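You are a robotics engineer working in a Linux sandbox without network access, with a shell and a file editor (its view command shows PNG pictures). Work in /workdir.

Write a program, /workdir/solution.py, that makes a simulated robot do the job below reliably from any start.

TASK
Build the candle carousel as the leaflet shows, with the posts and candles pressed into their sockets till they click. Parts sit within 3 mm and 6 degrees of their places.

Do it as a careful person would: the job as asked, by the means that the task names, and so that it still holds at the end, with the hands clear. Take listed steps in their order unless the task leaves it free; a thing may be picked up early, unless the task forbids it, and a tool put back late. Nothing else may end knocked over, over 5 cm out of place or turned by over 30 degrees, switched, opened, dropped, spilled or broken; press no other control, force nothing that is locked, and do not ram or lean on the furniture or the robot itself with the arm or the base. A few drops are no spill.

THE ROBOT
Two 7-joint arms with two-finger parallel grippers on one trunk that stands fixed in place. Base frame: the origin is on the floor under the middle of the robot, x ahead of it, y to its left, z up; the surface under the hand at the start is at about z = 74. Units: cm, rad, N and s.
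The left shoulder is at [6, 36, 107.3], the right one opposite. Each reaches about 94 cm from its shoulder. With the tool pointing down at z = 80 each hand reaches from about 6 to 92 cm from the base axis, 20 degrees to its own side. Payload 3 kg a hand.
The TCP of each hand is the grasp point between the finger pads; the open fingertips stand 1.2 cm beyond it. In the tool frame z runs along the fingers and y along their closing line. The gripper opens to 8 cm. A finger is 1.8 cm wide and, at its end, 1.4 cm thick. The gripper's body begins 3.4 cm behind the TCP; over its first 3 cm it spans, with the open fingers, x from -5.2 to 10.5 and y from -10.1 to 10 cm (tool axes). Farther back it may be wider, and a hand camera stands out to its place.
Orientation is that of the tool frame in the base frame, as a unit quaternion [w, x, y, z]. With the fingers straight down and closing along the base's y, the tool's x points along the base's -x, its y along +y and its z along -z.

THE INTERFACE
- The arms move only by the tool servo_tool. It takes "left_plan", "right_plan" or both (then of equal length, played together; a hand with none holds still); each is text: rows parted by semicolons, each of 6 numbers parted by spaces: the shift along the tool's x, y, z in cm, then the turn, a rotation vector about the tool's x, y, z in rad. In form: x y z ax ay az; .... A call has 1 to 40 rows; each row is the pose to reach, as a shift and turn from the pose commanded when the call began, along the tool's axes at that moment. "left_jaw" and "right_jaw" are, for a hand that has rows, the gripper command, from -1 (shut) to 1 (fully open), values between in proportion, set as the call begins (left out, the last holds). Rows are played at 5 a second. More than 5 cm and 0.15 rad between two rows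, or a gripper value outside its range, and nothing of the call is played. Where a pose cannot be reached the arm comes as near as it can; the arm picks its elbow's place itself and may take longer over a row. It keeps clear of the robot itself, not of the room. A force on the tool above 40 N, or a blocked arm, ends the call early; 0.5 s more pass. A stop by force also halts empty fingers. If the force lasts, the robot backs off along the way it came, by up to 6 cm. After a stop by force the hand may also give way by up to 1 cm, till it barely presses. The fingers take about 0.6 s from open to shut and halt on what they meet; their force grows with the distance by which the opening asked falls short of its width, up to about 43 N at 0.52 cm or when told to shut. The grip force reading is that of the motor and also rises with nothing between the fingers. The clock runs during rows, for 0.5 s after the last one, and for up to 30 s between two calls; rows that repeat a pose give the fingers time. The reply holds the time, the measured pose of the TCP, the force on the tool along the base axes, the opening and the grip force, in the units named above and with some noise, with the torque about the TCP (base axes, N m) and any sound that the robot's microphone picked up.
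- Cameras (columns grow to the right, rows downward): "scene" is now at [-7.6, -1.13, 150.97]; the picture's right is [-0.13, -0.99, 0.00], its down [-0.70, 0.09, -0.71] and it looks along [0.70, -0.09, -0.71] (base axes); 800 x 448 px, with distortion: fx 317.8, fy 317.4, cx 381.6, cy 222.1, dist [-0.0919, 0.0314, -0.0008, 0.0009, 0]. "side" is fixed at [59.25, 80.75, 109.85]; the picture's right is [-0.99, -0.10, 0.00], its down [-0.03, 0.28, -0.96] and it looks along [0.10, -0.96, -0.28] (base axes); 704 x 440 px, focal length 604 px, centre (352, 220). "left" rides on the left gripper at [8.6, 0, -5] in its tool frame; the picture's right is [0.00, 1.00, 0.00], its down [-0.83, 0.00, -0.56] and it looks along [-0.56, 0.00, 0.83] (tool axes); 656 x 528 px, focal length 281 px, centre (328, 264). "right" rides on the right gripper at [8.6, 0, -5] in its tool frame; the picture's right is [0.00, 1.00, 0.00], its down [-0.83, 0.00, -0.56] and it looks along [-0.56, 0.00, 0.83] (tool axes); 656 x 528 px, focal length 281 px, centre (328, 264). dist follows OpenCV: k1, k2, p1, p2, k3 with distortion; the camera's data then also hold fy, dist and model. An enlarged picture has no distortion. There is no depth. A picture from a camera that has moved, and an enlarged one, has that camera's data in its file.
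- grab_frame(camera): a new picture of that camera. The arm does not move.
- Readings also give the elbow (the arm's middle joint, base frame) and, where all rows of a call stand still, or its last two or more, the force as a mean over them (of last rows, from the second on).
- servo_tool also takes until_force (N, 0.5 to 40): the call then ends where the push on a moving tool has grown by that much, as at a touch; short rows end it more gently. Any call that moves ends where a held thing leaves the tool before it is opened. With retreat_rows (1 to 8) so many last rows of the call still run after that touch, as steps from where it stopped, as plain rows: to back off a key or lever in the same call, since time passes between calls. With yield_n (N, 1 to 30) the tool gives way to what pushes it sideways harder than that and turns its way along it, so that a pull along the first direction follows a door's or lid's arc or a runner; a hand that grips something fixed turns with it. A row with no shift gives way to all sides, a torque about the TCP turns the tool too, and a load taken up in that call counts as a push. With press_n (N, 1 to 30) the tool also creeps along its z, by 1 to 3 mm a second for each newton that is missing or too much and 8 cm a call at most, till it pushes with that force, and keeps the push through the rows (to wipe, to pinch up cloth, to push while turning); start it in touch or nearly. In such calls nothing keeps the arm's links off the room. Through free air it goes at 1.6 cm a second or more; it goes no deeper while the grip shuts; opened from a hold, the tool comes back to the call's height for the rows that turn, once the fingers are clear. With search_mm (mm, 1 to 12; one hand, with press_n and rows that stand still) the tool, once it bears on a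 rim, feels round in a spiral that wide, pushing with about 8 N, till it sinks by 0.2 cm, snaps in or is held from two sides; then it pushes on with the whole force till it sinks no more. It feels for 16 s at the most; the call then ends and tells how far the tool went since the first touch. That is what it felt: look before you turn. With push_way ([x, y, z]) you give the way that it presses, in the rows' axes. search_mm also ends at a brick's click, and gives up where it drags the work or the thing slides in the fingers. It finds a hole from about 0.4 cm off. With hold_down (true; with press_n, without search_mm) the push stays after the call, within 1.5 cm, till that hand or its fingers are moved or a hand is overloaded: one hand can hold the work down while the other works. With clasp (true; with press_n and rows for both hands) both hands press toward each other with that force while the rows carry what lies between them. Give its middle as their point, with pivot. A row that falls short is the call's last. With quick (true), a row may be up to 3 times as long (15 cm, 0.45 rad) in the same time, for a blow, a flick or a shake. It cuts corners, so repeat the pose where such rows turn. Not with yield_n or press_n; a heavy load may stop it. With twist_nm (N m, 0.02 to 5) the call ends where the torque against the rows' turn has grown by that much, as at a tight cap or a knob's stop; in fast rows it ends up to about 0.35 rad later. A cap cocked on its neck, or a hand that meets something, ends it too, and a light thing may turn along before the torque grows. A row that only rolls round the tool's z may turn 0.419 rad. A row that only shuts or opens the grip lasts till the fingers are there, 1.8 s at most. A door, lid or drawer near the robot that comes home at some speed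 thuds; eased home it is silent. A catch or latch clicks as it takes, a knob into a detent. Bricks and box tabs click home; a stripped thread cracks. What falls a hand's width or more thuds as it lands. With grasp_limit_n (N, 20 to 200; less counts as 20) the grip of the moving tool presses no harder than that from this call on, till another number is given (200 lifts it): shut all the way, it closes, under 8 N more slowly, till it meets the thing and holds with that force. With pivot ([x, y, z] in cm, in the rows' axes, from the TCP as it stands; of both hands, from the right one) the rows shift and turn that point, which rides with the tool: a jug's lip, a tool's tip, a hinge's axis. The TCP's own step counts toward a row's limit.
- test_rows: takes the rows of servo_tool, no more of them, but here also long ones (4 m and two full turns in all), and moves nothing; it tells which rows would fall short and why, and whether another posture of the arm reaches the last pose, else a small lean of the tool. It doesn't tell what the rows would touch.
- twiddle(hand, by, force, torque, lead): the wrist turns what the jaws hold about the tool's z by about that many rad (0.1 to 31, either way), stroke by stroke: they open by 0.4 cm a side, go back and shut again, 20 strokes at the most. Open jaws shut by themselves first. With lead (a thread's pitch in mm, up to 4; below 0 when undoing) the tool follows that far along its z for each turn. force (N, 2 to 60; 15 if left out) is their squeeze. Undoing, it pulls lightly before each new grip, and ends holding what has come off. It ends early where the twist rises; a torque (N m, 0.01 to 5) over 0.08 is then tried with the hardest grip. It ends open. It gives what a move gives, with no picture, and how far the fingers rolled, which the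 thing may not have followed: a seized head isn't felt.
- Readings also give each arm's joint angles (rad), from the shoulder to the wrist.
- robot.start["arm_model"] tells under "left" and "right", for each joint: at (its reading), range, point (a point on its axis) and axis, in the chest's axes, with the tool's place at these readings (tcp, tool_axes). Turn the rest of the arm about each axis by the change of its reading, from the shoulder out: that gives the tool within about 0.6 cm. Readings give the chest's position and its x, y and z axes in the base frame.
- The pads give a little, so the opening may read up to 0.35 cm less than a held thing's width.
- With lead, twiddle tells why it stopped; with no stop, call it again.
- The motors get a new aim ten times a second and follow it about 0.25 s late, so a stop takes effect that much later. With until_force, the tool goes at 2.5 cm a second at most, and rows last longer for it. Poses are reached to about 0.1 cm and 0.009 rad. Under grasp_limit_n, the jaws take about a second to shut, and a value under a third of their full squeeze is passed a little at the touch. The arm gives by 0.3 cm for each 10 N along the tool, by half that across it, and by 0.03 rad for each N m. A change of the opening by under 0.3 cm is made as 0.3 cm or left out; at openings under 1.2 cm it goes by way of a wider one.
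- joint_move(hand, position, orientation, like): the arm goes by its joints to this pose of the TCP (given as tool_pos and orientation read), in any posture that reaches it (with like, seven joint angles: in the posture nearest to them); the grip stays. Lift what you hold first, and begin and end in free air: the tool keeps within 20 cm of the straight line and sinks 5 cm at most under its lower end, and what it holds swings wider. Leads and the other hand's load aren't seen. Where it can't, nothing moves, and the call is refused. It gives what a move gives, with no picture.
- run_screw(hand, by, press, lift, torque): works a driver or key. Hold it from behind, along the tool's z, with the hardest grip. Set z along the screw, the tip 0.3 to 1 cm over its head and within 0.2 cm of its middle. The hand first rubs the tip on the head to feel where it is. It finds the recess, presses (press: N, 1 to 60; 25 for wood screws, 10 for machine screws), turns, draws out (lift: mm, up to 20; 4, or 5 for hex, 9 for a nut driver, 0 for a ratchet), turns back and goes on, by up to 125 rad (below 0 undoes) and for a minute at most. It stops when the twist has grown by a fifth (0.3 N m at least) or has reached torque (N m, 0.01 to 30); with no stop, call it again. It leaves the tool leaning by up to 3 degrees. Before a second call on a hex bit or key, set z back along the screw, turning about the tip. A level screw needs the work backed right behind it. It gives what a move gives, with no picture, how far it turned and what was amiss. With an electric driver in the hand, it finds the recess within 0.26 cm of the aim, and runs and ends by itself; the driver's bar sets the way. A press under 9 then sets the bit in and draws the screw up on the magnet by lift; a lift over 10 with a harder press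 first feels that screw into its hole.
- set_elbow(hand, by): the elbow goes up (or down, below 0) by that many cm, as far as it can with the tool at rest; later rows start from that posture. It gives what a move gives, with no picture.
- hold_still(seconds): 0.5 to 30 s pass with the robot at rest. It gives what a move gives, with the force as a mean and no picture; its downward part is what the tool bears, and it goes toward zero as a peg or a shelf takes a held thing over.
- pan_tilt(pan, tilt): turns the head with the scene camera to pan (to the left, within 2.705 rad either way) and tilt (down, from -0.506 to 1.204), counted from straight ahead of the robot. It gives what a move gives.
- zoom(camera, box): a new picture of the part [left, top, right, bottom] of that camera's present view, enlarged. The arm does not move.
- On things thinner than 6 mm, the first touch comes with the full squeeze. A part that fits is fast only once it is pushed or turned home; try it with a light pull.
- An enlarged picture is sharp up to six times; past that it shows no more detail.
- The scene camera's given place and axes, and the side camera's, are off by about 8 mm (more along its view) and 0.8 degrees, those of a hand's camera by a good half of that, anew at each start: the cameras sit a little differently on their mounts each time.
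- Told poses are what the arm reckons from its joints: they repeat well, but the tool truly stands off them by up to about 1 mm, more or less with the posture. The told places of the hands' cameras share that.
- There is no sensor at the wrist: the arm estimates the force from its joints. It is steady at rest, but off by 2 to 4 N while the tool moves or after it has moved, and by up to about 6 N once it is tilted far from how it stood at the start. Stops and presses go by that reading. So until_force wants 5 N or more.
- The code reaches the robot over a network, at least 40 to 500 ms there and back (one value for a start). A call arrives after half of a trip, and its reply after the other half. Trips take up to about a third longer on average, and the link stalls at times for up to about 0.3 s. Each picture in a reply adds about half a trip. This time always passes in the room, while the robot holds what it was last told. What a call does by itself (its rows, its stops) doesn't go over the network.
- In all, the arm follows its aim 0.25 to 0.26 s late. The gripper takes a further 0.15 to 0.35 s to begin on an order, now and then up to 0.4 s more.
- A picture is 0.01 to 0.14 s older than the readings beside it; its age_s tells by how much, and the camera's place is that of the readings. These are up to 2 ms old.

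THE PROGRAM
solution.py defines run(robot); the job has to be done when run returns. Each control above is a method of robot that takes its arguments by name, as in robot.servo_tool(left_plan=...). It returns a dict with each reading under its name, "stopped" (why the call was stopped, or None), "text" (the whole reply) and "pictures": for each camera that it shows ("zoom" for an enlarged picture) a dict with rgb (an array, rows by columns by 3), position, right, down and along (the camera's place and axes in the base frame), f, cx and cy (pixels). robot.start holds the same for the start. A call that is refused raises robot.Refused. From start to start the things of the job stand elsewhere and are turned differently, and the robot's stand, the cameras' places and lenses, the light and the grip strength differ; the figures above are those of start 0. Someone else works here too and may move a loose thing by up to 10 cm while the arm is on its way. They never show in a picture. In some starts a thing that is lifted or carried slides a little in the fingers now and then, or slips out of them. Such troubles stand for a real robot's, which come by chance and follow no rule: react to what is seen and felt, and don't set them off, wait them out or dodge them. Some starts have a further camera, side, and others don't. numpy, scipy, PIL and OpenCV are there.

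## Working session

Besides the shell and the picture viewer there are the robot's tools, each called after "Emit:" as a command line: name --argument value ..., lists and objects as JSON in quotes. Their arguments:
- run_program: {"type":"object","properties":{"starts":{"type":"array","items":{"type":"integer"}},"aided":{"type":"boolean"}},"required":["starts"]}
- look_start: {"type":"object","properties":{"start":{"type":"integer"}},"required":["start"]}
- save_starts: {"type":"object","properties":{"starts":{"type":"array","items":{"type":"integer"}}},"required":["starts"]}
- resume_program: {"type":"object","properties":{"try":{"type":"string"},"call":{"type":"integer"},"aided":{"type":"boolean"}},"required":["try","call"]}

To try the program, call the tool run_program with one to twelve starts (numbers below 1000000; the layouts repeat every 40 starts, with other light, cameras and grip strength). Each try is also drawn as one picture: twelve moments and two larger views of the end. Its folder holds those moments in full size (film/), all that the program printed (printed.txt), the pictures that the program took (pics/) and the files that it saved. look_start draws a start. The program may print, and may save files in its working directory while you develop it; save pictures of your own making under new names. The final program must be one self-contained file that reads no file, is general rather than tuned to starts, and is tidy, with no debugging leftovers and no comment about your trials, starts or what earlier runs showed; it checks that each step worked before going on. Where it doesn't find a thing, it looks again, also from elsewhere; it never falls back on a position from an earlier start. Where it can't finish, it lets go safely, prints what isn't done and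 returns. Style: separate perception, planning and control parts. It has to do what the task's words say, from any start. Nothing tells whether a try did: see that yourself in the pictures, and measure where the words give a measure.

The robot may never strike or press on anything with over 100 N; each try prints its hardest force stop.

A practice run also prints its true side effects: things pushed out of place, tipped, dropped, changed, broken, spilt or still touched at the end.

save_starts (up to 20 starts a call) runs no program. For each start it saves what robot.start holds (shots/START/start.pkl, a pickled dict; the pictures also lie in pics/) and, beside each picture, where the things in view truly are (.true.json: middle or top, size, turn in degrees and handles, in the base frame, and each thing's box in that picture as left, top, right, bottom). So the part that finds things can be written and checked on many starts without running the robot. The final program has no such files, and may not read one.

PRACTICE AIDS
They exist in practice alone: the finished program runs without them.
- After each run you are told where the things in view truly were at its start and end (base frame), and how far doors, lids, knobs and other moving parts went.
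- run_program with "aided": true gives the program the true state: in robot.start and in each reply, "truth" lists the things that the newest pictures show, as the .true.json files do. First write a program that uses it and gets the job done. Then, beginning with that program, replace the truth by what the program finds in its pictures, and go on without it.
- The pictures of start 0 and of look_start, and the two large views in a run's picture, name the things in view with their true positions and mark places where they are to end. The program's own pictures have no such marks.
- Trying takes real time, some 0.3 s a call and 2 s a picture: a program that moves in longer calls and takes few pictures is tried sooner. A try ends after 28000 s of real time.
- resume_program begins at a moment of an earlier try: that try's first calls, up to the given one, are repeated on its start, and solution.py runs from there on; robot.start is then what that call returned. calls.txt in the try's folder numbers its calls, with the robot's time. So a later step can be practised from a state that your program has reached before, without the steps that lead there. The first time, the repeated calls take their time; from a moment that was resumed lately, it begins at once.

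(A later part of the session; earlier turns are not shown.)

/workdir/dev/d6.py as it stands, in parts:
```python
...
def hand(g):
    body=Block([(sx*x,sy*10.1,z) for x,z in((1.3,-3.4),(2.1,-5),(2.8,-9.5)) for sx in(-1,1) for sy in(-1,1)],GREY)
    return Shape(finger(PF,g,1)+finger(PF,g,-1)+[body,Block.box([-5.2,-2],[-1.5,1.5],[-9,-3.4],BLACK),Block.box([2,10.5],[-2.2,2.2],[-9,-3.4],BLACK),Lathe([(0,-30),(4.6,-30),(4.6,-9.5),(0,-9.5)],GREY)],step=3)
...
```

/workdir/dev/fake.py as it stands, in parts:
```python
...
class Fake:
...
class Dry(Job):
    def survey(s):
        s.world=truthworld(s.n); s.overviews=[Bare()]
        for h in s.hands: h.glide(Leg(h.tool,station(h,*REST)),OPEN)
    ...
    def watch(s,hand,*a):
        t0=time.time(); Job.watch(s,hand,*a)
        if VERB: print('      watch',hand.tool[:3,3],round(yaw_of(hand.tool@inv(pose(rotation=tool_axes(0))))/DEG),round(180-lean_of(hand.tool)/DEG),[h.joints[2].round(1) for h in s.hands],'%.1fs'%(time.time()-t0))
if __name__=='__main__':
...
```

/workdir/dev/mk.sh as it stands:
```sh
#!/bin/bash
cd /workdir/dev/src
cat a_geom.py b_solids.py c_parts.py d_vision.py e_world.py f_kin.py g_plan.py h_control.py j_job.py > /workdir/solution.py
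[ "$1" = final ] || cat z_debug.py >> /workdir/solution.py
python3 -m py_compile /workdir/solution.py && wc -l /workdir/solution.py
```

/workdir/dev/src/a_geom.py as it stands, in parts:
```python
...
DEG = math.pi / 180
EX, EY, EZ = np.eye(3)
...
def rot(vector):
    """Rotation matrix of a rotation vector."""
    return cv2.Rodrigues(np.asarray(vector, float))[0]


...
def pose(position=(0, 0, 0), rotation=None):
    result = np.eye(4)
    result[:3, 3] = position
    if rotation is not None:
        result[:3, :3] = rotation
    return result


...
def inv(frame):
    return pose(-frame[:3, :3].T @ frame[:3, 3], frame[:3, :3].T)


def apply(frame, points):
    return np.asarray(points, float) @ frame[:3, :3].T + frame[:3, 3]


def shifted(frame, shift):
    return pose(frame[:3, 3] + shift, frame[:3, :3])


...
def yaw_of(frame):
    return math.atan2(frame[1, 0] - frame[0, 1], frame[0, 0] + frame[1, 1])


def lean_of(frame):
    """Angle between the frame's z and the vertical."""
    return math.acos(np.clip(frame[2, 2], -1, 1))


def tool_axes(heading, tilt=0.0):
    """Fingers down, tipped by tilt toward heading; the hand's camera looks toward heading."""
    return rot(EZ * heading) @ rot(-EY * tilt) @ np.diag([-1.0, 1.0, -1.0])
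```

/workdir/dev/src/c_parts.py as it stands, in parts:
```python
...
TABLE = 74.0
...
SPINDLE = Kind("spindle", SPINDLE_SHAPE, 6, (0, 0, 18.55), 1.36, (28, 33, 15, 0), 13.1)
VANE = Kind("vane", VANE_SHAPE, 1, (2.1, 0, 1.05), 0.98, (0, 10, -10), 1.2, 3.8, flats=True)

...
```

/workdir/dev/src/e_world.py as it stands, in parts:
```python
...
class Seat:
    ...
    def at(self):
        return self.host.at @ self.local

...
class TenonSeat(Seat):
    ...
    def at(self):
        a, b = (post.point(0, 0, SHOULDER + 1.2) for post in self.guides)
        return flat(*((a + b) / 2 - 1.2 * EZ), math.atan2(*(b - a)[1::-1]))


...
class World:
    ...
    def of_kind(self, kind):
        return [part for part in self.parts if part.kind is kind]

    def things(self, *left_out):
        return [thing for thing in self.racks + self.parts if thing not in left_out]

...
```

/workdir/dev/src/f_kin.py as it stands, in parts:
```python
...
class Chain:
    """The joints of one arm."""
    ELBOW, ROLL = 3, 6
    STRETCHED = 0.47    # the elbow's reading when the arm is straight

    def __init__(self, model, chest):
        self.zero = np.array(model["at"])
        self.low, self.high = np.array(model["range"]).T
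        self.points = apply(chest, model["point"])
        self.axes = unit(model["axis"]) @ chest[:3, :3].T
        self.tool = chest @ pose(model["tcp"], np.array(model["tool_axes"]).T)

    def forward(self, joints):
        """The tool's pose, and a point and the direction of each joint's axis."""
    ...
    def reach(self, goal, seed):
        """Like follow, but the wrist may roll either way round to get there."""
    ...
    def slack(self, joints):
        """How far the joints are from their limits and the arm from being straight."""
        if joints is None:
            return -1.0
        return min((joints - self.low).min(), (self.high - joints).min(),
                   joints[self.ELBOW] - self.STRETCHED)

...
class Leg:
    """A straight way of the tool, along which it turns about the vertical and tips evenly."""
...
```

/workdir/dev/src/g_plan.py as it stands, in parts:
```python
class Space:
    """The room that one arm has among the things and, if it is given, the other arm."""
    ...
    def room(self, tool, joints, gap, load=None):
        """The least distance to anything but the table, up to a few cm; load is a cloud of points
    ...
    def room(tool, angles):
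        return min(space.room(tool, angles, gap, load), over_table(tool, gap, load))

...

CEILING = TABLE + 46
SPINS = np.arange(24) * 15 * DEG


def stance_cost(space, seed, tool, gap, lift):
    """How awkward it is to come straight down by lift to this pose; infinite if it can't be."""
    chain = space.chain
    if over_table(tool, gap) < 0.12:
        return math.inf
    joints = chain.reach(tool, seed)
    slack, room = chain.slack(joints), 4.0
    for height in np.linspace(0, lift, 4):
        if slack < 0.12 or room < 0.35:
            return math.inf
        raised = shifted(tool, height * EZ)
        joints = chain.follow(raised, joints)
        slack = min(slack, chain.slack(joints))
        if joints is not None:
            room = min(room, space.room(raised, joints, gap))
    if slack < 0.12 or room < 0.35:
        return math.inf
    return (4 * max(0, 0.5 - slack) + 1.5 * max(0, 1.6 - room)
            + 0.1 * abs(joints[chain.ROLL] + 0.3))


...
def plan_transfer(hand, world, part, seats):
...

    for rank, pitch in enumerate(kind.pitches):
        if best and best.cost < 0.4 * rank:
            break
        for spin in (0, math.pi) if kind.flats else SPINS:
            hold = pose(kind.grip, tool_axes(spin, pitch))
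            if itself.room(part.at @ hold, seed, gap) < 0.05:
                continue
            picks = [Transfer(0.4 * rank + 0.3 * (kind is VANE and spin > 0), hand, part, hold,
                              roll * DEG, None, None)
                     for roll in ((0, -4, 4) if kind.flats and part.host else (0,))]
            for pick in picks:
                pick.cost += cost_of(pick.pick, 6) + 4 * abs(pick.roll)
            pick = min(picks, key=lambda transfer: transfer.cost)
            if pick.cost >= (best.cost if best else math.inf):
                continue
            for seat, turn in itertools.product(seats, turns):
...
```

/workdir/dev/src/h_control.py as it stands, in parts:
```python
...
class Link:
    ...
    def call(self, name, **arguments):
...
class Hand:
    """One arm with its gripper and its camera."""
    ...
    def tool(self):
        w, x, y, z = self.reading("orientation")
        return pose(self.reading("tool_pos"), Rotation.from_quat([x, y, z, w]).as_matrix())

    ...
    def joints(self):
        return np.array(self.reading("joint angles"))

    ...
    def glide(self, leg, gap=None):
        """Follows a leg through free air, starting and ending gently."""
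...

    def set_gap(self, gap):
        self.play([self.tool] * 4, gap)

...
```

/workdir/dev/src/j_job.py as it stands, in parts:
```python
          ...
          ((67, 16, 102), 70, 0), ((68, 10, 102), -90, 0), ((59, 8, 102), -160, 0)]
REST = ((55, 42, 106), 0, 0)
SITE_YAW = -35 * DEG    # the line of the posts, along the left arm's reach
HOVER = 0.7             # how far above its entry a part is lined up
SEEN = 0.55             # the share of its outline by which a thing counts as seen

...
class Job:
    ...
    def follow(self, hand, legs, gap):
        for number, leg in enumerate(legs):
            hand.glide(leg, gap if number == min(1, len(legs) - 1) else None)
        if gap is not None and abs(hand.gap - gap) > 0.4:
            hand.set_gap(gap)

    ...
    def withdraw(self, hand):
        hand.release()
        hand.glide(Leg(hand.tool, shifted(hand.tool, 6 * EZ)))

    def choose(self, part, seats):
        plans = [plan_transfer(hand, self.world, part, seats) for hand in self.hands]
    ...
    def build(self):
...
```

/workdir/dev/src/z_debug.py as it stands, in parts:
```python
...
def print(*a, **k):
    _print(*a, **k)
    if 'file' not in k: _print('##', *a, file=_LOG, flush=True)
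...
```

View /workdir/start0/pics/000_scene.png

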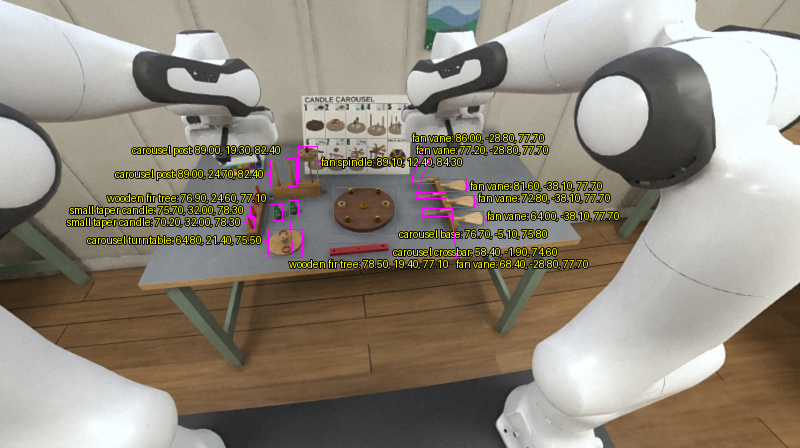

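View /workdir/start0/pics/000_side.png

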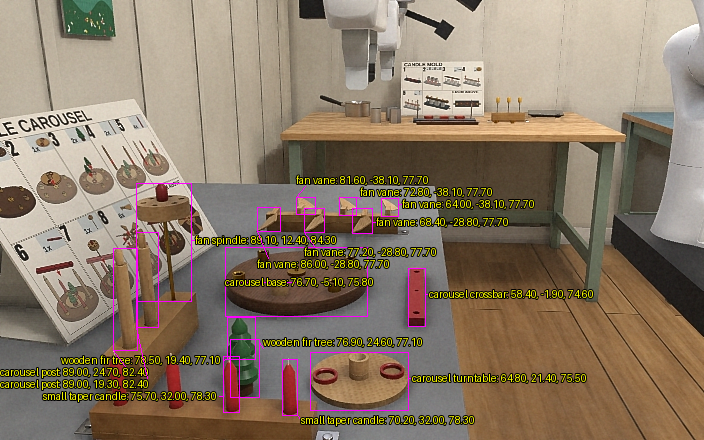

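```bash
cd /workdir; time python3 dev/fake.py 0
```

```text
  crossbar left cost 0.34 pick [58.4  -1.9  75.45] -90 tilt 0 roll 0 place [60.   40.   75.45] -90 0.2s
  turntable left cost 0.48 pick [64.8 21.4 76.6] -92 tilt 0 roll 0 place [65.   -2.   79.05] -50 0.6s
      watch [ 69.78 -20.23  88.77] 105 23 [np.float64(0.2), np.float64(0.6)] 0.2s
  tree left cost 0.97 pick [76.9 24.6 78.1] 58 tilt 10 roll 0 place [62.88 -5.03 81.25] -110 0.9s
      watch [ 73.28 -23.08  96.19] 120 10 [np.float64(0.2), np.float64(0.6)] 0.1s
  tree left cost 0.12 pick [78.5 19.4 78.1] -25 tilt 0 roll 0 place [67.12  1.03 81.25] -110 0.5s
      watch [ 60.77 -22.41  91.04] 75 23 [np.float64(0.5), np.float64(0.7)] 0.2s
  post left cost 0.04 pick [89.  24.7 87.2] -45 tilt 25 roll 0 place [58.77  2.36 88.38] -50 0.5s
      watch [ 58.78 -16.38  88.59] 90 23 [np.float64(0.4), np.float64(0.7)] 0.1s
  post left cost 0.61 pick [89.  19.3 87.2] -60 tilt 32 roll 0 place [71.23 -6.36 88.38] -65 0.6s
      watch [ 66.38 -24.45  88.59] 75 23 [np.float64(0.4), np.float64(0.6)] 0.1s
  candle left cost 0.41 pick [70.25 32.   79.7 ] -30 tilt 12 roll 0 place [65.09  6.85 80.88] -80 0.8s
      watch [44.01 -5.27 90.84] 30 23 [np.float64(0.5), np.float64(2.0)] 0.9s
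  candle left cost 0.43 pick [75.75 32.   79.7 ] 0 tilt 12 roll 0 place [56.72 -5.11 80.88] 10 0.7s
      watch [ 71.42 -19.89  95.98] 135 10 [np.float64(0.4), np.float64(0.8)] 0.4s
  candle left cost 0.51 pick [81.25 32.   79.7 ] 0 tilt 12 roll 0 place [73.28  1.11 80.88] -140 0.6s
      watch [ 79.53 -22.37  90.84] 105 23 [np.float64(0.0), np.float64(0.7)] 0.2s
  candle left cost 1.00 pick [86.75 32.   79.7 ] -30 tilt 12 roll 0 place [ 64.91 -10.85  80.88] 25 0.6s
      watch [ 77.03 -31.93  90.84] 120 23 [np.float64(0.6), np.float64(0.7)] 0.1s
  crossbar left cost 0.16 pick [60.   40.   75.45] -90 tilt 0 roll 0 place [65.   -2.   90.93] -35 0.0s
      watch [ 52.23 -22.77 104.6 ] 60 23 [np.float64(-0.3), np.float64(1.0)] 0.2s
  spindle left cost 0.03 pick [89.  12.4 93.3] -30 tilt 28 roll 0 place [65.  -2.  96.3] -35 0.5s
      watch [ 58.67 -25.47 104.37] 75 23 [np.float64(-0.1), np.float64(1.1)] 0.1s
  vane right cost 3.83 pick [ 64.   -35.66  78.5 ] 90 tilt 4 roll 0 place [61.1  -3.82 95.8 ] 25 0.3s
      watch [ 56.69  20.66 108.32] -75 23 [np.float64(-0.1), np.float64(1.1)] 0.1s
Traceback (most recent call last):
  File "/workdir/dev/fake.py", line 67, in <module>
    try: j.build()
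         ~~~~~~~^^
  File "j_job.py", line 291, in build
  File "j_job.py", line 277, in fill
  File "j_job.py", line 198, in mount
  File "/workdir/dev/fake.py", line 56, in choose
    t0=time.time(); t=Job.choose(s,part,seats); hd=lambda T:round(yaw_of(T@inv(pose(rotation=tool_axes(0))))/DEG)
                      ~~~~~~~~~~^^^^^^^^^^^^^^
  File "j_job.py", line 164, in choose
Trouble: neither hand can take the vane to its place

0 calls 189 rows 1180 minslack 0.17 swivel 2.01 worst (np.float64(3.8338913555197114), 'vane') site [65. -2.] 12s
real	0m12.548s
user	0m12.684s
sys	0m0.032s
```

```bash
cd /workdir; cat > dev/t2.py <<'E'
import sys; sys.argv=['x']
src=open('/workdir/dev/fake.py').read().split("if __name__")[0]; exec(src); VERB=False
r=Fake(0); j=Dry(r); j.n=0; j.survey(); w=j.world; hand=j.hands[1]
for gz in (1.05,1.25,1.4):
  VANE.grip[2]=gz
  for part in w.of_kind(VANE):
    space=Space(hand.chain,w.things(part))
    for spin in (0,math.pi):
        out=[]
        for roll in (0,-4,4):
            T=part.at@pose(VANE.grip,tool_axes(spin))@pose(rotation=rot(roll*DEG*EX))
            q=hand.chain.reach(T,hand.joints); q2=hand.chain.follow(shifted(T,6*EZ),q) if q is not None else None
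            out.append((round(hand.chain.slack(q),2),round(hand.chain.slack(q2),2),None if q is None else round(space.room(T,q,2.5),2)))
        print(gz,T[:3,3],spin>0,np.array(out,float).tolist(),None if q is None else q[6].round(2), Space(hand.chain,[part]).room(T,hand.joints,2.5).round(2))
E
python3 dev/t2.py
```

```text
1.05 [ 64.   -35.66  78.5 ] False [[0.5, 0.51, 0.44], [0.46, 0.48, 0.33], [0.69, 0.66, 0.3]] 1.39 0.51
1.05 [ 64.   -35.66  78.5 ] True [[0.95, 0.93, 0.44], [1.01, 0.99, 0.3], [0.9, 0.87, 0.33]] -1.53 0.53
1.05 [ 68.4  -31.34  78.5 ] False [[1.05, 1.12, 0.12], [1.03, 1.15, 0.1], [1.05, 1.06, 0.1]] -1.58 0.51
1.05 [ 68.4  -31.34  78.5 ] True [[0.21, 0.24, 0.12], [0.51, 0.5, 0.1], [0.25, 0.27, 0.1]] 1.83 0.53
1.05 [ 72.8  -35.66  78.5 ] False [[0.44, 0.45, 0.44], [0.41, 0.42, 0.31], [0.69, 0.67, 0.3]] 1.38 0.51
1.05 [ 72.8  -35.66  78.5 ] True [[0.95, 1.06, 0.44], [0.92, 1.03, 0.3], [0.96, 1.08, 0.31]] -1.47 0.53
1.05 [ 77.2  -31.34  78.5 ] False [[0.82, 0.93, 0.12], [0.79, 0.89, 0.1], [0.84, 0.95, 0.1]] -1.62 0.51
1.05 [ 77.2  -31.34  78.5 ] True [[0.24, 0.26, 0.12], [0.55, 0.55, 0.1], [0.27, 0.29, 0.1]] 1.8 0.53
1.05 [ 81.6  -35.66  78.5 ] False [[0.43, 0.43, 0.44], [0.4, 0.41, 0.31], [0.6, 0.63, 0.3]] 1.42 0.51
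1.05 [ 81.6  -35.66  78.5 ] True [[0.67, 0.76, 0.44], [0.6, 0.63, 0.3], [0.71, 0.81, 0.31]] -1.47 0.53
1.05 [ 86.   -31.34  78.5 ] False [[0.08, 0.22, 0.12], [-1.0, -1.0, nan], [0.39, 0.45, 0.1]] -1.59 0.51
1.05 [ 86.   -31.34  78.5 ] True [[0.08, 0.22, 0.12], [0.39, 0.45, 0.1], [-1.0, -1.0, nan]] None 0.53
1.25 [ 64.   -35.67  78.7 ] False [[0.5, 0.51, 0.58], [0.47, 0.48, 0.48], [0.69, 0.66, 0.44]] 1.39 0.5
1.25 [ 64.   -35.67  78.7 ] True [[0.95, 0.93, 0.58], [1.01, 0.99, 0.44], [0.9, 0.87, 0.48]] -1.53 0.54
1.25 [ 68.4  -31.33  78.7 ] False [[1.05, 1.12, 0.26], [1.03, 1.15, 0.13], [1.06, 1.06, 0.14]] -1.57 0.5
1.25 [ 68.4  -31.33  78.7 ] True [[0.21, 0.24, 0.26], [0.51, 0.49, 0.14], [0.25, 0.27, 0.13]] 1.82 0.54
1.25 [ 72.8  -35.67  78.7 ] False [[0.44, 0.45, 0.58], [0.41, 0.42, 0.45], [0.69, 0.67, 0.44]] 1.38 0.5
1.25 [ 72.8  -35.67  78.7 ] True [[0.95, 1.07, 0.58], [0.93, 1.04, 0.44], [0.97, 1.09, 0.45]] -1.47 0.54
1.25 [ 77.2  -31.33  78.7 ] False [[0.82, 0.93, 0.26], [0.79, 0.9, 0.13], [0.84, 0.95, 0.18]] -1.62 0.5
1.25 [ 77.2  -31.33  78.7 ] True [[0.24, 0.26, 0.26], [0.55, 0.54, 0.18], [0.28, 0.29, 0.13]] 1.8 0.54
1.25 [ 81.6  -35.67  78.7 ] False [[0.43, 0.43, 0.58], [0.4, 0.41, 0.45], [0.6, 0.63, 0.43]] 1.42 0.5
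1.25 [ 81.6  -35.67  78.7 ] True [[0.67, 0.76, 0.58], [0.6, 0.63, 0.43], [0.71, 0.82, 0.45]] -1.47 0.54
1.25 [ 86.   -31.33  78.7 ] False [[0.09, 0.23, 0.26], [-1.0, -1.0, nan], [0.39, 0.46, 0.15]] -1.59 0.5
1.25 [ 86.   -31.33  78.7 ] True [[0.09, 0.23, 0.26], [0.39, 0.46, 0.15], [-1.0, -1.0, nan]] None 0.54
1.4 [ 64.   -35.68  78.85] False [[0.5, 0.51, 0.68], [0.47, 0.49, 0.58], [0.69, 0.66, 0.55]] 1.39 0.49
1.4 [ 64.   -35.68  78.85] True [[0.95, 0.93, 0.68], [1.01, 0.99, 0.55], [0.9, 0.87, 0.58]] -1.53 0.53
1.4 [ 68.4  -31.32  78.85] False [[1.06, 1.12, 0.36], [1.04, 1.16, 0.24], [1.06, 1.06, 0.25]] -1.57 0.49
1.4 [ 68.4  -31.32  78.85] True [[0.22, 0.24, 0.36], [0.51, 0.49, 0.25], [0.25, 0.28, 0.24]] 1.82 0.53
1.4 [ 72.8  -35.68  78.85] False [[0.44, 0.45, 0.68], [0.41, 0.42, 0.56], [0.69, 0.67, 0.54]] 1.39 0.49
1.4 [ 72.8  -35.68  78.85] True [[0.95, 1.07, 0.68], [0.93, 1.04, 0.54], [0.97, 1.09, 0.56]] -1.48 0.53
1.4 [ 77.2  -31.32  78.85] False [[0.83, 0.93, 0.36], [0.79, 0.9, 0.24], [0.84, 0.95, 0.23]] -1.62 0.49
1.4 [ 77.2  -31.32  78.85] True [[0.25, 0.26, 0.36], [0.55, 0.54, 0.23], [0.28, 0.29, 0.24]] 1.8 0.53
1.4 [ 81.6  -35.68  78.85] False [[0.43, 0.43, 0.68], [0.4, 0.41, 0.53], [0.6, 0.63, 0.54]] 1.42 0.49
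1.4 [ 81.6  -35.68  78.85] True [[0.68, 0.76, 0.68], [0.6, 0.63, 0.54], [0.71, 0.82, 0.53]] -1.47 0.53
1.4 [ 86.   -31.32  78.85] False [[0.1, 0.23, 0.36], [-1.0, -1.0, nan], [0.39, 0.46, 0.23]] -1.59 0.49
1.4 [ 86.   -31.32  78.85] True [[0.1, 0.23, 0.36], [0.39, 0.46, 0.23], [-1.0, -1.0, nan]] None 0.53
```

```bash
cd /workdir/dev/src; python3 - <<'E'
import re
p='c_parts.py'; s=open(p).read()
s=s.replace("(2.1, 0, 1.05), 0.98","(2.05, 0, 1.3), 0.98")
open(p,'w').write(s)
p='g_plan.py'; s=open(p).read()
s=s.replace("room < 0.35","room < 0.12")
s=s.replace("0.3 * (kind is VANE and spin > 0)","1.5 * (kind is VANE and spin > 0)")
s=s.replace("CEILING = TABLE + 46\n","CEILING = TABLE + 46\nHOVER = 0.7             # how far above its entry a part is lined up\nSITE_YAW = -35 * DEG    # the line of the posts, along the left arm's reach\n")
open(p,'w').write(s)
p='j_job.py'; s=open(p).read()
s=s.replace("SITE_YAW = -35 * DEG    # the line of the posts, along the left arm's reach\nHOVER = 0.7             # how far above its entry a part is lined up\n","")
open(p,'w').write(s)
E
cd /workdir; time python3 dev/fake.py 0 | tail -15
```

```text
      watch [ 56.69  20.66 108.32] -75 23 [np.float64(0.0), np.float64(2.5)] 0.1s
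Traceback (most recent call last):
  File "/workdir/dev/fake.py", line 67, in <module>
    try: j.build()
         ~~~~~~~^^
  File "j_job.py", line 289, in build
  File "j_job.py", line 275, in fill
  File "j_job.py", line 196, in mount
  File "/workdir/dev/fake.py", line 56, in choose
    t0=time.time(); t=Job.choose(s,part,seats); hd=lambda T:round(yaw_of(T@inv(pose(rotation=tool_axes(0))))/DEG)
                      ~~~~~~~~~~^^^^^^^^^^^^^^
  File "j_job.py", line 162, in choose
Trouble: neither hand can take the vane to its place

0 calls 233 rows 1498 minslack 0.05 swivel 2.81 worst (np.float64(6.190723776635924), 'vane') site [65. -2.] 15s
real	0m14.922s
user	0m15.078s
sys	0m0.040s
```

```bash
cd /workdir; cat > dev/t2.py <<'E'
import sys; sys.argv=['x']
src=open('/workdir/dev/fake.py').read().split("if __name__")[0]; exec(src); VERB=False
r=Fake(0); j=Dry(r); j.n=0; j.worst=(0,'')
c=j.hands[1].chain; print(c.zero,c.low,c.high,c.points,c.axes,sep='\n')
g=Hand.glide
def gl(s,leg,gap=None):
    g(s,leg,gap)
    if s.side=='right' and (leg.length>7 or leg.turn>.3): print(s.tool[:3,3],round(yaw_of(s.tool@inv(pose(rotation=tool_axes(0))))/DEG),round(180-lean_of(s.tool)/DEG),s.joints, s.chain.forward(s.joints)[1][3])
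Hand.glide=gl
try: j.build()
except Trouble: pass
E
python3 dev/t2.py
```

```text
[ 0.1   0.14  0.09  1.94 -0.01  1.06  0.19]
[-2.86 -1.73 -2.86  0.1  -2.86 -0.58 -3.65]
[2.86 1.73 2.86 3.04 2.86 3.12 2.08]
[[  6.01 -35.99 107.31]
 [  6.01 -35.99 107.31]
 [ 10.3  -35.56 138.61]
 [ 18.33 -34.02 137.49]
 [ 55.21 -26.9  125.99]
 [ 55.21 -26.9  125.99]
 [ 63.86 -25.19 115.31]]
[[ 0.    0.    1.  ]
 [-0.1   0.99  0.  ]
 [ 0.14  0.01  0.99]
 [-0.19  0.98  0.01]
 [ 0.86  0.17 -0.49]
 [-0.19  0.98 -0.  ]
 [ 0.    0.   -1.  ]]
[ 55. -42. 106.] 0 0 [-0.06 -0.15 -0.06  2.27 -0.01  1.02 -0.11] [  9.46 -36.72 139.78]
[ 75.77 -12.64  83.5 ] 53 0 [ 0.21  0.88  0.15  1.37 -0.15  0.91 -0.53] [ 34.6  -28.62 121.28]
[ 69.78 -20.23  88.77] 105 23 [-0.37  0.67  0.61  1.76  0.04  0.85 -1.73] [ 31.03 -40.67 127.77]
[ 73.28 -23.08  96.19] 120 10 [-0.29  0.63  0.55  1.55 -0.17  1.11 -1.83] [ 30.54 -38.76 128.69]
[ 60.77 -22.41  96.19] 75 23 [-0.5   0.17  0.69  2.26  0.44  0.62 -1.48] [ 18.85 -37.   137.32]
[ 66.38 -24.45  88.59] 75 23 [-0.41  0.47  0.56  2.09  0.27  0.52 -1.45] [ 26.73 -40.12 132.22]
[ 66.38 -24.45 110.34] 75 23 [-0.49  0.13  0.62  1.91  0.36  1.   -1.37] [ 17.69 -36.85 137.8 ]
[ 44.01  -5.27 110.34] 30 23 [-0.31 -0.64  0.94  2.48  0.7   0.76 -0.33] [ -6.38 -25.08 135.48]
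[44.01 -5.27 90.84] 30 23 [-1.19 -0.18  2.01  2.64  0.63  0.05 -0.28] [  9.6  -24.87 137.81]
[ 71.42 -19.89  95.98] 135 10 [-0.4   0.69  0.78  1.56 -0.34  1.16 -1.93] [ 31.05 -40.38 127.81]
[ 79.53 -22.37  90.84] 105 23 [-0.34  0.99  0.69  1.2  -0.18  1.15 -1.65] [ 35.93 -40.99 119.42]
[ 77.03 -31.93  90.84] 120 23 [-0.49  0.96  0.71  1.24 -0.22  1.3  -1.98] [ 34.56 -45.01 120.35]
[ 52.23 -22.77 104.6 ] 60 23 [-0.84 -0.51  0.99  2.47  0.97  0.94 -1.5 ] [  3.61 -22.91 137.14]
[ 64.   -35.63  84.75] -90 14 [-2.28 -0.74  2.17  2.02  1.07  0.99  0.83] [ 27.21 -21.61 127.58]
[ 64.   -35.78 101.45] -90 14 [-2.05 -0.48  1.86  1.98  0.75  1.19  1.05] [ 20.66 -24.9  134.31]
[ 68.85  -0.2  101.45] 25 10 [-2.25 -0.88  2.44  1.01  0.5   1.58 -0.13] [ 27.92 -17.17 122.55]
[ 68.4  -31.37 102.05] 90 14 [-2.29 -0.41  2.33  1.81  0.06  1.06 -1.52] [ 22.16 -26.61 134.1 ]
[ 68.4  -31.37  84.75] 90 14 [-2.41 -0.68  2.49  1.9   0.24  0.73 -1.57] [ 27.9  -23.06 127.81]
[ 68.4  -31.22  99.95] 90 14 [-2.29 -0.43  2.34  1.84  0.09  1.02 -1.53] [ 22.69 -26.03 133.56]
[68.48 -4.44 99.95] -35 10 [-2.11 -0.79  2.25  1.35  0.73  1.41  0.71] [ 24.88 -16.87 125.88]
[ 72.8  -35.63 102.05] -90 4 [-2.28 -0.75  1.98  1.6   0.78  1.3   1.14] [ 27.35 -22.58 128.08]
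[ 72.8  -35.63  84.75] -90 4 [-2.37 -0.96  2.18  1.67  0.97  1.05  1.03] [ 31.21 -20.85 121.55]
[ 72.8  -35.78 101.45] -90 4 [-2.28 -0.76  1.99  1.6   0.78  1.29  1.13] [ 27.46 -22.58 127.97]
[ 65.37   2.23 101.45] 85 0 [-2.12 -0.62  2.54  1.44  0.36  1.2  -1.11] [ 22.42 -17.93 129.02]
[ 77.2  -31.37 102.05] 90 3 [-2.57 -0.67  2.46  1.38  0.37  1.23 -1.69] [ 29.61 -26.96 128.01]
[ 77.2  -31.37  84.75] 90 3 [-2.61 -0.88  2.56  1.48  0.48  0.94 -1.74] [ 33.14 -25.35 122.06]
[ 77.2  -31.22 108.95] 90 3 [-2.59 -0.64  2.44  1.24  0.34  1.39 -1.67] [ 29.19 -27.84 128.83]
[ 61.15  -3.8  108.95] -155 0 [-2.3  -0.28  2.79  1.67  0.1   1.21 -3.11] [ 18.93 -25.84 135.54]
[61.15 -3.8  99.95] -155 0 [-2.31 -0.36  2.8   1.8   0.14  1.01 -3.14] [ 20.34 -24.26 134.21]
```

```bash
cd /workdir/dev/src; python3 - <<'E'
p='f_kin.py'; s=open(p).read()
s=s.replace("    ELBOW, ROLL = 3, 6\n","    PITCH, SWIVEL, ELBOW, ROLL = 1, 2, 3, 6\n")
s=s.replace("""        self.points = apply(chest, model["point"])
""","""        # An upper arm that leans far back or swivels far tends to flip over at the shoulder.
        self.low[self.PITCH], self.low[self.SWIVEL], self.high[self.SWIVEL] = -0.4, -1.6, 1.6
        self.points = apply(chest, model["point"])
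""")
open(p,'w').write(s)
p='j_job.py'; s=open(p).read()
s=s.replace("REST = ((55, 42, 106), 0, 0)","REST = ((60, 46, 104), 0, 0)")
open(p,'w').write(s)
E
cd /workdir; sed -i 's/\[h.joints\[2\].round(1) for h in s.hands\]/np.array([h.joints[2] for h in s.hands])/' dev/fake.py; time python3 dev/fake.py 0
```

```text
  crossbar left cost 0.34 pick [58.4  -1.9  75.45] -90 tilt 0 roll 0 place [60.   40.   75.45] -90 0.1s
  turntable left cost 0.48 pick [64.8 21.4 76.6] -92 tilt 0 roll 0 place [65.   -2.   79.05] -50 0.6s
      watch [ 69.78 -20.23  88.77] 105 23 [0.23 0.62] 0.2s
  tree left cost 0.97 pick [76.9 24.6 78.1] 58 tilt 10 roll 0 place [62.88 -5.03 81.25] -110 0.9s
      watch [ 73.28 -23.08  96.19] 120 10 [0.17 0.56] 0.1s
  tree left cost 0.12 pick [78.5 19.4 78.1] -25 tilt 0 roll 0 place [67.12  1.03 81.25] -110 0.5s
      watch [ 60.77 -22.41  91.04] 75 23 [0.51 0.68] 0.2s
  post left cost 0.05 pick [89.  24.7 87.2] -45 tilt 25 roll 0 place [58.77  2.36 88.38] -50 0.5s
      watch [ 58.78 -16.38  88.59] 90 23 [0.4  0.71] 0.1s
  post left cost 0.60 pick [89.  19.3 87.2] -60 tilt 32 roll 0 place [71.23 -6.36 88.38] -65 0.6s
      watch [ 66.38 -24.45  88.59] 75 23 [0.42 0.56] 0.1s
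  candle left cost 0.41 pick [70.25 32.   79.7 ] -30 tilt 12 roll 0 place [65.09  6.85 80.88] -80 0.8s
      watch [ 65.03  -9.18 100.66] 90 0 [0.04 0.46] 0.1s
  candle left cost 0.43 pick [75.75 32.   79.7 ] 0 tilt 12 roll 0 place [56.72 -5.11 80.88] 10 0.7s
      watch [ 70.57 -13.18 100.66] 150 0 [0.43 0.58] 0.1s
  candle left cost 0.51 pick [81.25 32.   79.7 ] 0 tilt 12 roll 0 place [73.28  1.11 80.88] -140 0.6s
      watch [ 79.53 -22.37  90.84] 105 23 [0.01 0.54] 0.4s
  candle left cost 1.00 pick [86.75 32.   79.7 ] -30 tilt 12 roll 0 place [ 64.91 -10.85  80.88] 25 0.6s
      watch [ 77.03 -31.93  90.84] 120 23 [0.57 0.56] 0.1s
  crossbar left cost 0.16 pick [60.   40.   75.45] -90 tilt 0 roll 0 place [65.   -2.   90.93] -35 0.0s
      watch [ 58.09 -25.21 104.6 ] 75 23 [-0.32  0.75] 0.1s
  spindle left cost 0.03 pick [89.  12.4 93.3] -30 tilt 28 roll 0 place [65.  -2.  96.3] -35 0.4s
      watch [ 58.09 -25.21 104.6 ] 75 23 [0.   0.75] 0.1s
  vane right cost 4.05 pick [ 64.   -35.63  78.75] -90 tilt 14 roll 0 place [68.85 -0.2  96.05] 25 0.3s
      watch [ 60.73  22.36 108.32] -75 23 [0.1  0.75] 0.2s
  vane right cost 3.73 pick [ 68.4  -31.37  78.75] 90 tilt 4 roll 0 place [61.52  0.44 96.05] 145 0.2s
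      watch [ 60.73  22.36 108.32] -75 23 [0.1  0.78] 0.1s
  vane right cost 4.67 pick [ 72.8  -35.63  78.75] -90 tilt 4 roll 0 place [65.37  2.23 96.05] 85 0.3s
      watch [ 65.28  24.51 108.32] -90 23 [0.07 1.19] 0.2s
  vane right cost 3.85 pick [ 77.2  -31.37  78.75] 90 tilt 4 roll 0 place [61.15 -3.8  96.05] -155 0.2s
      watch [ 56.69  20.66 108.32] -75 23 [0.12 1.  ] 0.1s
  vane right cost 5.41 pick [ 81.6  -35.63  78.75] -90 tilt 5 roll 4 place [68.48 -4.44 96.05] -35 0.2s
      watch [ 73.05  20.18 108.32] -105 23 [0.11 1.38] 0.1s
  vane right cost 6.38 pick [ 86.   -31.37  78.75] -90 tilt 5 roll -4 place [64.63 -6.23 96.05] 85 0.1s
      watch [ 59.33  16.   113.48] -75 10 [0.1  0.69] 0.2s
0 calls 260 rows 1779 minslack 0.17 swivel 1.38 worst (np.float64(6.376857618757432), 'vane') site [65. -2.] 17s
real	0m17.672s
user	0m17.796s
sys	0m0.064s
```

```bash
cd /workdir/dev/src; python3 - <<'E'
p='h_control.py'; s=open(p).read()
s=s.replace('''    def set_gap(self, gap):''','''    def raise_elbow(self):
        """Brings the elbow back up when many turns of the tool have swung it aside."""
        if abs(self.joints[self.chain.SWIVEL]) > 0.7:
            self.link.call("set_elbow", hand=self.side, by=15)

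    def set_gap(self, gap):''')
open(p,'w').write(s)
p='j_job.py'; s=open(p).read()
s=s.replace('''        hand.glide(Leg(hand.tool, shifted(hand.tool, 6 * EZ)))
''','''        hand.glide(Leg(hand.tool, shifted(hand.tool, 6 * EZ)))
        hand.raise_elbow()
''')
open(p,'w').write(s)
E
cd /workdir; dev/mk.sh
```

```text
1818 /workdir/solution.py
```

Emit:
run_program --starts '[0]' --aided true

```text
start 0: the program ran to its end; ended at 96 s after 33 calls; force stops 0; side effects: none; picture: runs/007_start0/film.png
truly, at the start (base frame, cm): carousel base middle [76.7, -5.1, 75.8], turned -97.0 degrees; carousel turntable middle [64.8, 21.4, 75.5], turned -77.0 degrees; wooden fir tree middle [76.9, 24.6, 77.1], turned 103.0 degrees; wooden fir tree middle [78.5, 19.4, 77.1], turned 95.0 degrees; carousel crossbar middle [58.4, -1.9, 74.6], turned -90.0 degrees; fan spindle middle [89.1, 12.4, 84.3], turned -90.0 degrees; fan vane middle [64.0, -38.1, 77.7], turned -90.0 degrees; fan vane middle [68.4, -28.8, 77.7], turned 90.0 degrees; fan vane middle [72.8, -38.1, 77.7], turned -90.0 degrees; fan vane middle [77.2, -28.8, 77.7], turned 90.0 degrees; fan vane middle [81.6, -38.1, 77.7], turned -90.0 degrees; fan vane middle [86.0, -28.8, 77.7], turned 90.0 degrees; carousel post middle [89.0, 24.7, 82.4], turned 90.0 degrees; carousel post middle [89.0, 19.3, 82.4], turned 90.0 degrees; small taper candle middle [70.2, 32.0, 78.3], turned 90.0 degrees; small taper candle middle [75.7, 32.0, 78.3], turned 90.0 degrees
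truly, at the end (base frame, cm): carousel base middle [76.7, -5.1, 75.8], turned -97.0 degrees; carousel turntable middle [64.8, 21.4, 75.5], turned -77.0 degrees; wooden fir tree middle [76.9, 24.6, 77.1], turned 103.0 degrees; wooden fir tree middle [78.5, 19.4, 77.1], turned 95.0 degrees; carousel crossbar middle [58.4, -1.9, 74.6], turned -90.0 degrees; fan spindle middle [89.1, 12.4, 84.3], turned -90.0 degrees; fan vane middle [64.0, -38.1, 77.7], turned -90.0 degrees; fan vane middle [68.4, -28.8, 77.7], turned 90.0 degrees; fan vane middle [72.8, -38.1, 77.7], turned -90.0 degrees; fan vane middle [77.2, -28.8, 77.7], turned 90.0 degrees; fan vane middle [81.6, -38.1, 77.7], turned -90.0 degrees; fan vane middle [86.0, -28.8, 77.7], turned 90.0 degrees; carousel post middle [89.0, 24.7, 82.4], turned 90.0 degrees; carousel post middle [89.0, 19.3, 82.4], turned 90.0 degrees; small taper candle middle [70.2, 32.0, 78.3], turned 90.0 degrees; small taper candle middle [75.7, 32.0, 78.3], turned 90.0 degrees
Traceback (most recent call last):
  File "solution.py", line 1815, in run
    _run(robot)
    ~~~~^^^^^^^
  File "solution.py", line 1752, in run
    Job(robot).build()
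    ~~~~~~~~~~~~~~~~^^
  File "solution.py", line 1736, in build
    self.bring_base()
    ~~~~~~~~~~~~~~~^^
  File "solution.py", line 1629, in bring_base
    self.put_aside(part, sweep(base, site))
    ~~~~~~~~~~~~~~^^^^^^^^^^^^^^^^^^^^^^^^^
  File "solution.py", line 1642, in put_aside
    self.pick(transfer)
    ~~~~~~~~~^^^^^^^^^^
  File "solution.py", line 1589, in pick
    self.take_hold(transfer)
    ~~~~~~~~~~~~~~^^^^^^^^^^
  File "solution.py", line 1602, in take_hold
    raise Trouble(f"the {part.kind.name} has moved")
<run_path>.Trouble: the crossbar has moved

calls 33 real 52 cpu 16
```

```bash
cd /workdir; cut -c1-260 runs/007_start0/log.txt | tail -22; ls runs/007_start0
```

```text
    _run(robot)
    ~~~~^^^^^^^
  File "solution.py", line 1752, in run
    Job(robot).build()
    ~~~~~~~~~~~~~~~~^^
  File "solution.py", line 1736, in build
    self.bring_base()
    ~~~~~~~~~~~~~~~^^
  File "solution.py", line 1629, in bring_base
    self.put_aside(part, sweep(base, site))
    ~~~~~~~~~~~~~~^^^^^^^^^^^^^^^^^^^^^^^^^
  File "solution.py", line 1642, in put_aside
    self.pick(transfer)
    ~~~~~~~~~^^^^^^^^^^
  File "solution.py", line 1589, in pick
    self.take_hold(transfer)
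    ~~~~~~~~~~~~~~^^^^^^^^^^
  File "solution.py", line 1602, in take_hold
    raise Trouble(f"the {part.kind.name} has moved")
<run_path>.Trouble: the crossbar has moved

## calls 33 real 52 cpu 16
calls.txt
film
film.png
fit_033.jpg
fit_033.pkl
log.txt
pics
printed.txt
solution.py
```

```bash
cd /workdir; cut -c1-260 runs/007_start0/log.txt | grep -v '^ *File\|^    [a-z~]' | head -48 | tail -22
```

```text
      TEXT ["left joints allow a turn about the tool's z of: [3.316, -2.094]"] STOP None
18 t=43.0 servo right glide<go<survey n=9 {'right_jaw': 1.0} p=[63.94, -19.95, 107.95] F=[-0.8, -1.6, -0.5] gap=7.99 q=[ 0.15  0.16  0.13  1.85 -0.02  1.14  0.29]
      TEXT ["right joints allow a turn about the tool's z of: [1.745, -4.014]"] STOP None
19 t=None grab_ right picture<survey
20 t=None grab_ right picture<survey
21 t=46.8 servo right glide<go<survey n=7 {'right_jaw': 1.0} p=[66.97, -4.01, 99.99] F=[-0.7, -0.9, 0.0] gap=7.99 q=[ 0.35  0.35  0.16  1.9  -0.32  0.55  0.55]
      TEXT ["right joints allow a turn about the tool's z of: [2.269, -4.538]"] STOP None
22 t=None grab_ right picture<survey
23 t=50.1 servo right glide<go<survey n=9 {'right_jaw': 1.0} p=[62.11, -12.02, 102.06] F=[-0.2, 0.3, 0.6] gap=7.99 q=[ 0.21  0.49  0.24  1.49 -0.07  1.56  0.1 ]
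      TEXT ["right joints allow a turn about the tool's z of: [2.094, -4.189]"] STOP None
24 t=None grab_ right picture<survey
25 t=55.2 servo right glide<go<survey n=18 {'right_jaw': 1.0} p=[66.92, -16.01, 101.97] F=[-0.2, 0.6, -1.5] gap=7.99 q=[ 0.31  0.32  0.01  1.77 -0.    1.05  1.54]
      TEXT ["right joints allow a turn about the tool's z of: [0.524, -5.76]"] STOP None
26 t=None grab_ right picture<survey
27 t=62.9 servo right glide<go<survey n=30 {'right_jaw': 1.0} p=[68.09, -10.01, 101.92] F=[-0.2, -0.3, -0.3] gap=7.99 q=[ 0.08  0.45  0.38  1.61 -0.18  1.12 -1.06]
      TEXT ["right joints allow a turn about the tool's z of: [3.316, -2.967]"] STOP None
28 t=None grab_ right picture<survey
29 t=67.2 servo right glide<go<survey n=14 {'right_jaw': 1.0} p=[58.9, -8.02, 102.04] F=[1.2, -0.5, 0.2] gap=7.99 q=[-0.08  0.24  0.6   1.95 -0.16  1.   -2.2 ]
      TEXT ["right joints allow a turn about the tool's z of: [4.363, -1.92]"] STOP None
30 t=None grab_ right picture<survey
31 t=74.8 servo right glide<go<survey n=30 {'right_jaw': 1.0} p=[60.11, -46.0, 104.05] F=[-0.4, 1.3, -2.0] gap=7.99 q=[-0.36  0.04  0.18  2.1  -0.01  1.   -0.18]
      TEXT ["right joints allow a turn about the tool's z of: [2.094, -3.316]"] STOP None
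```

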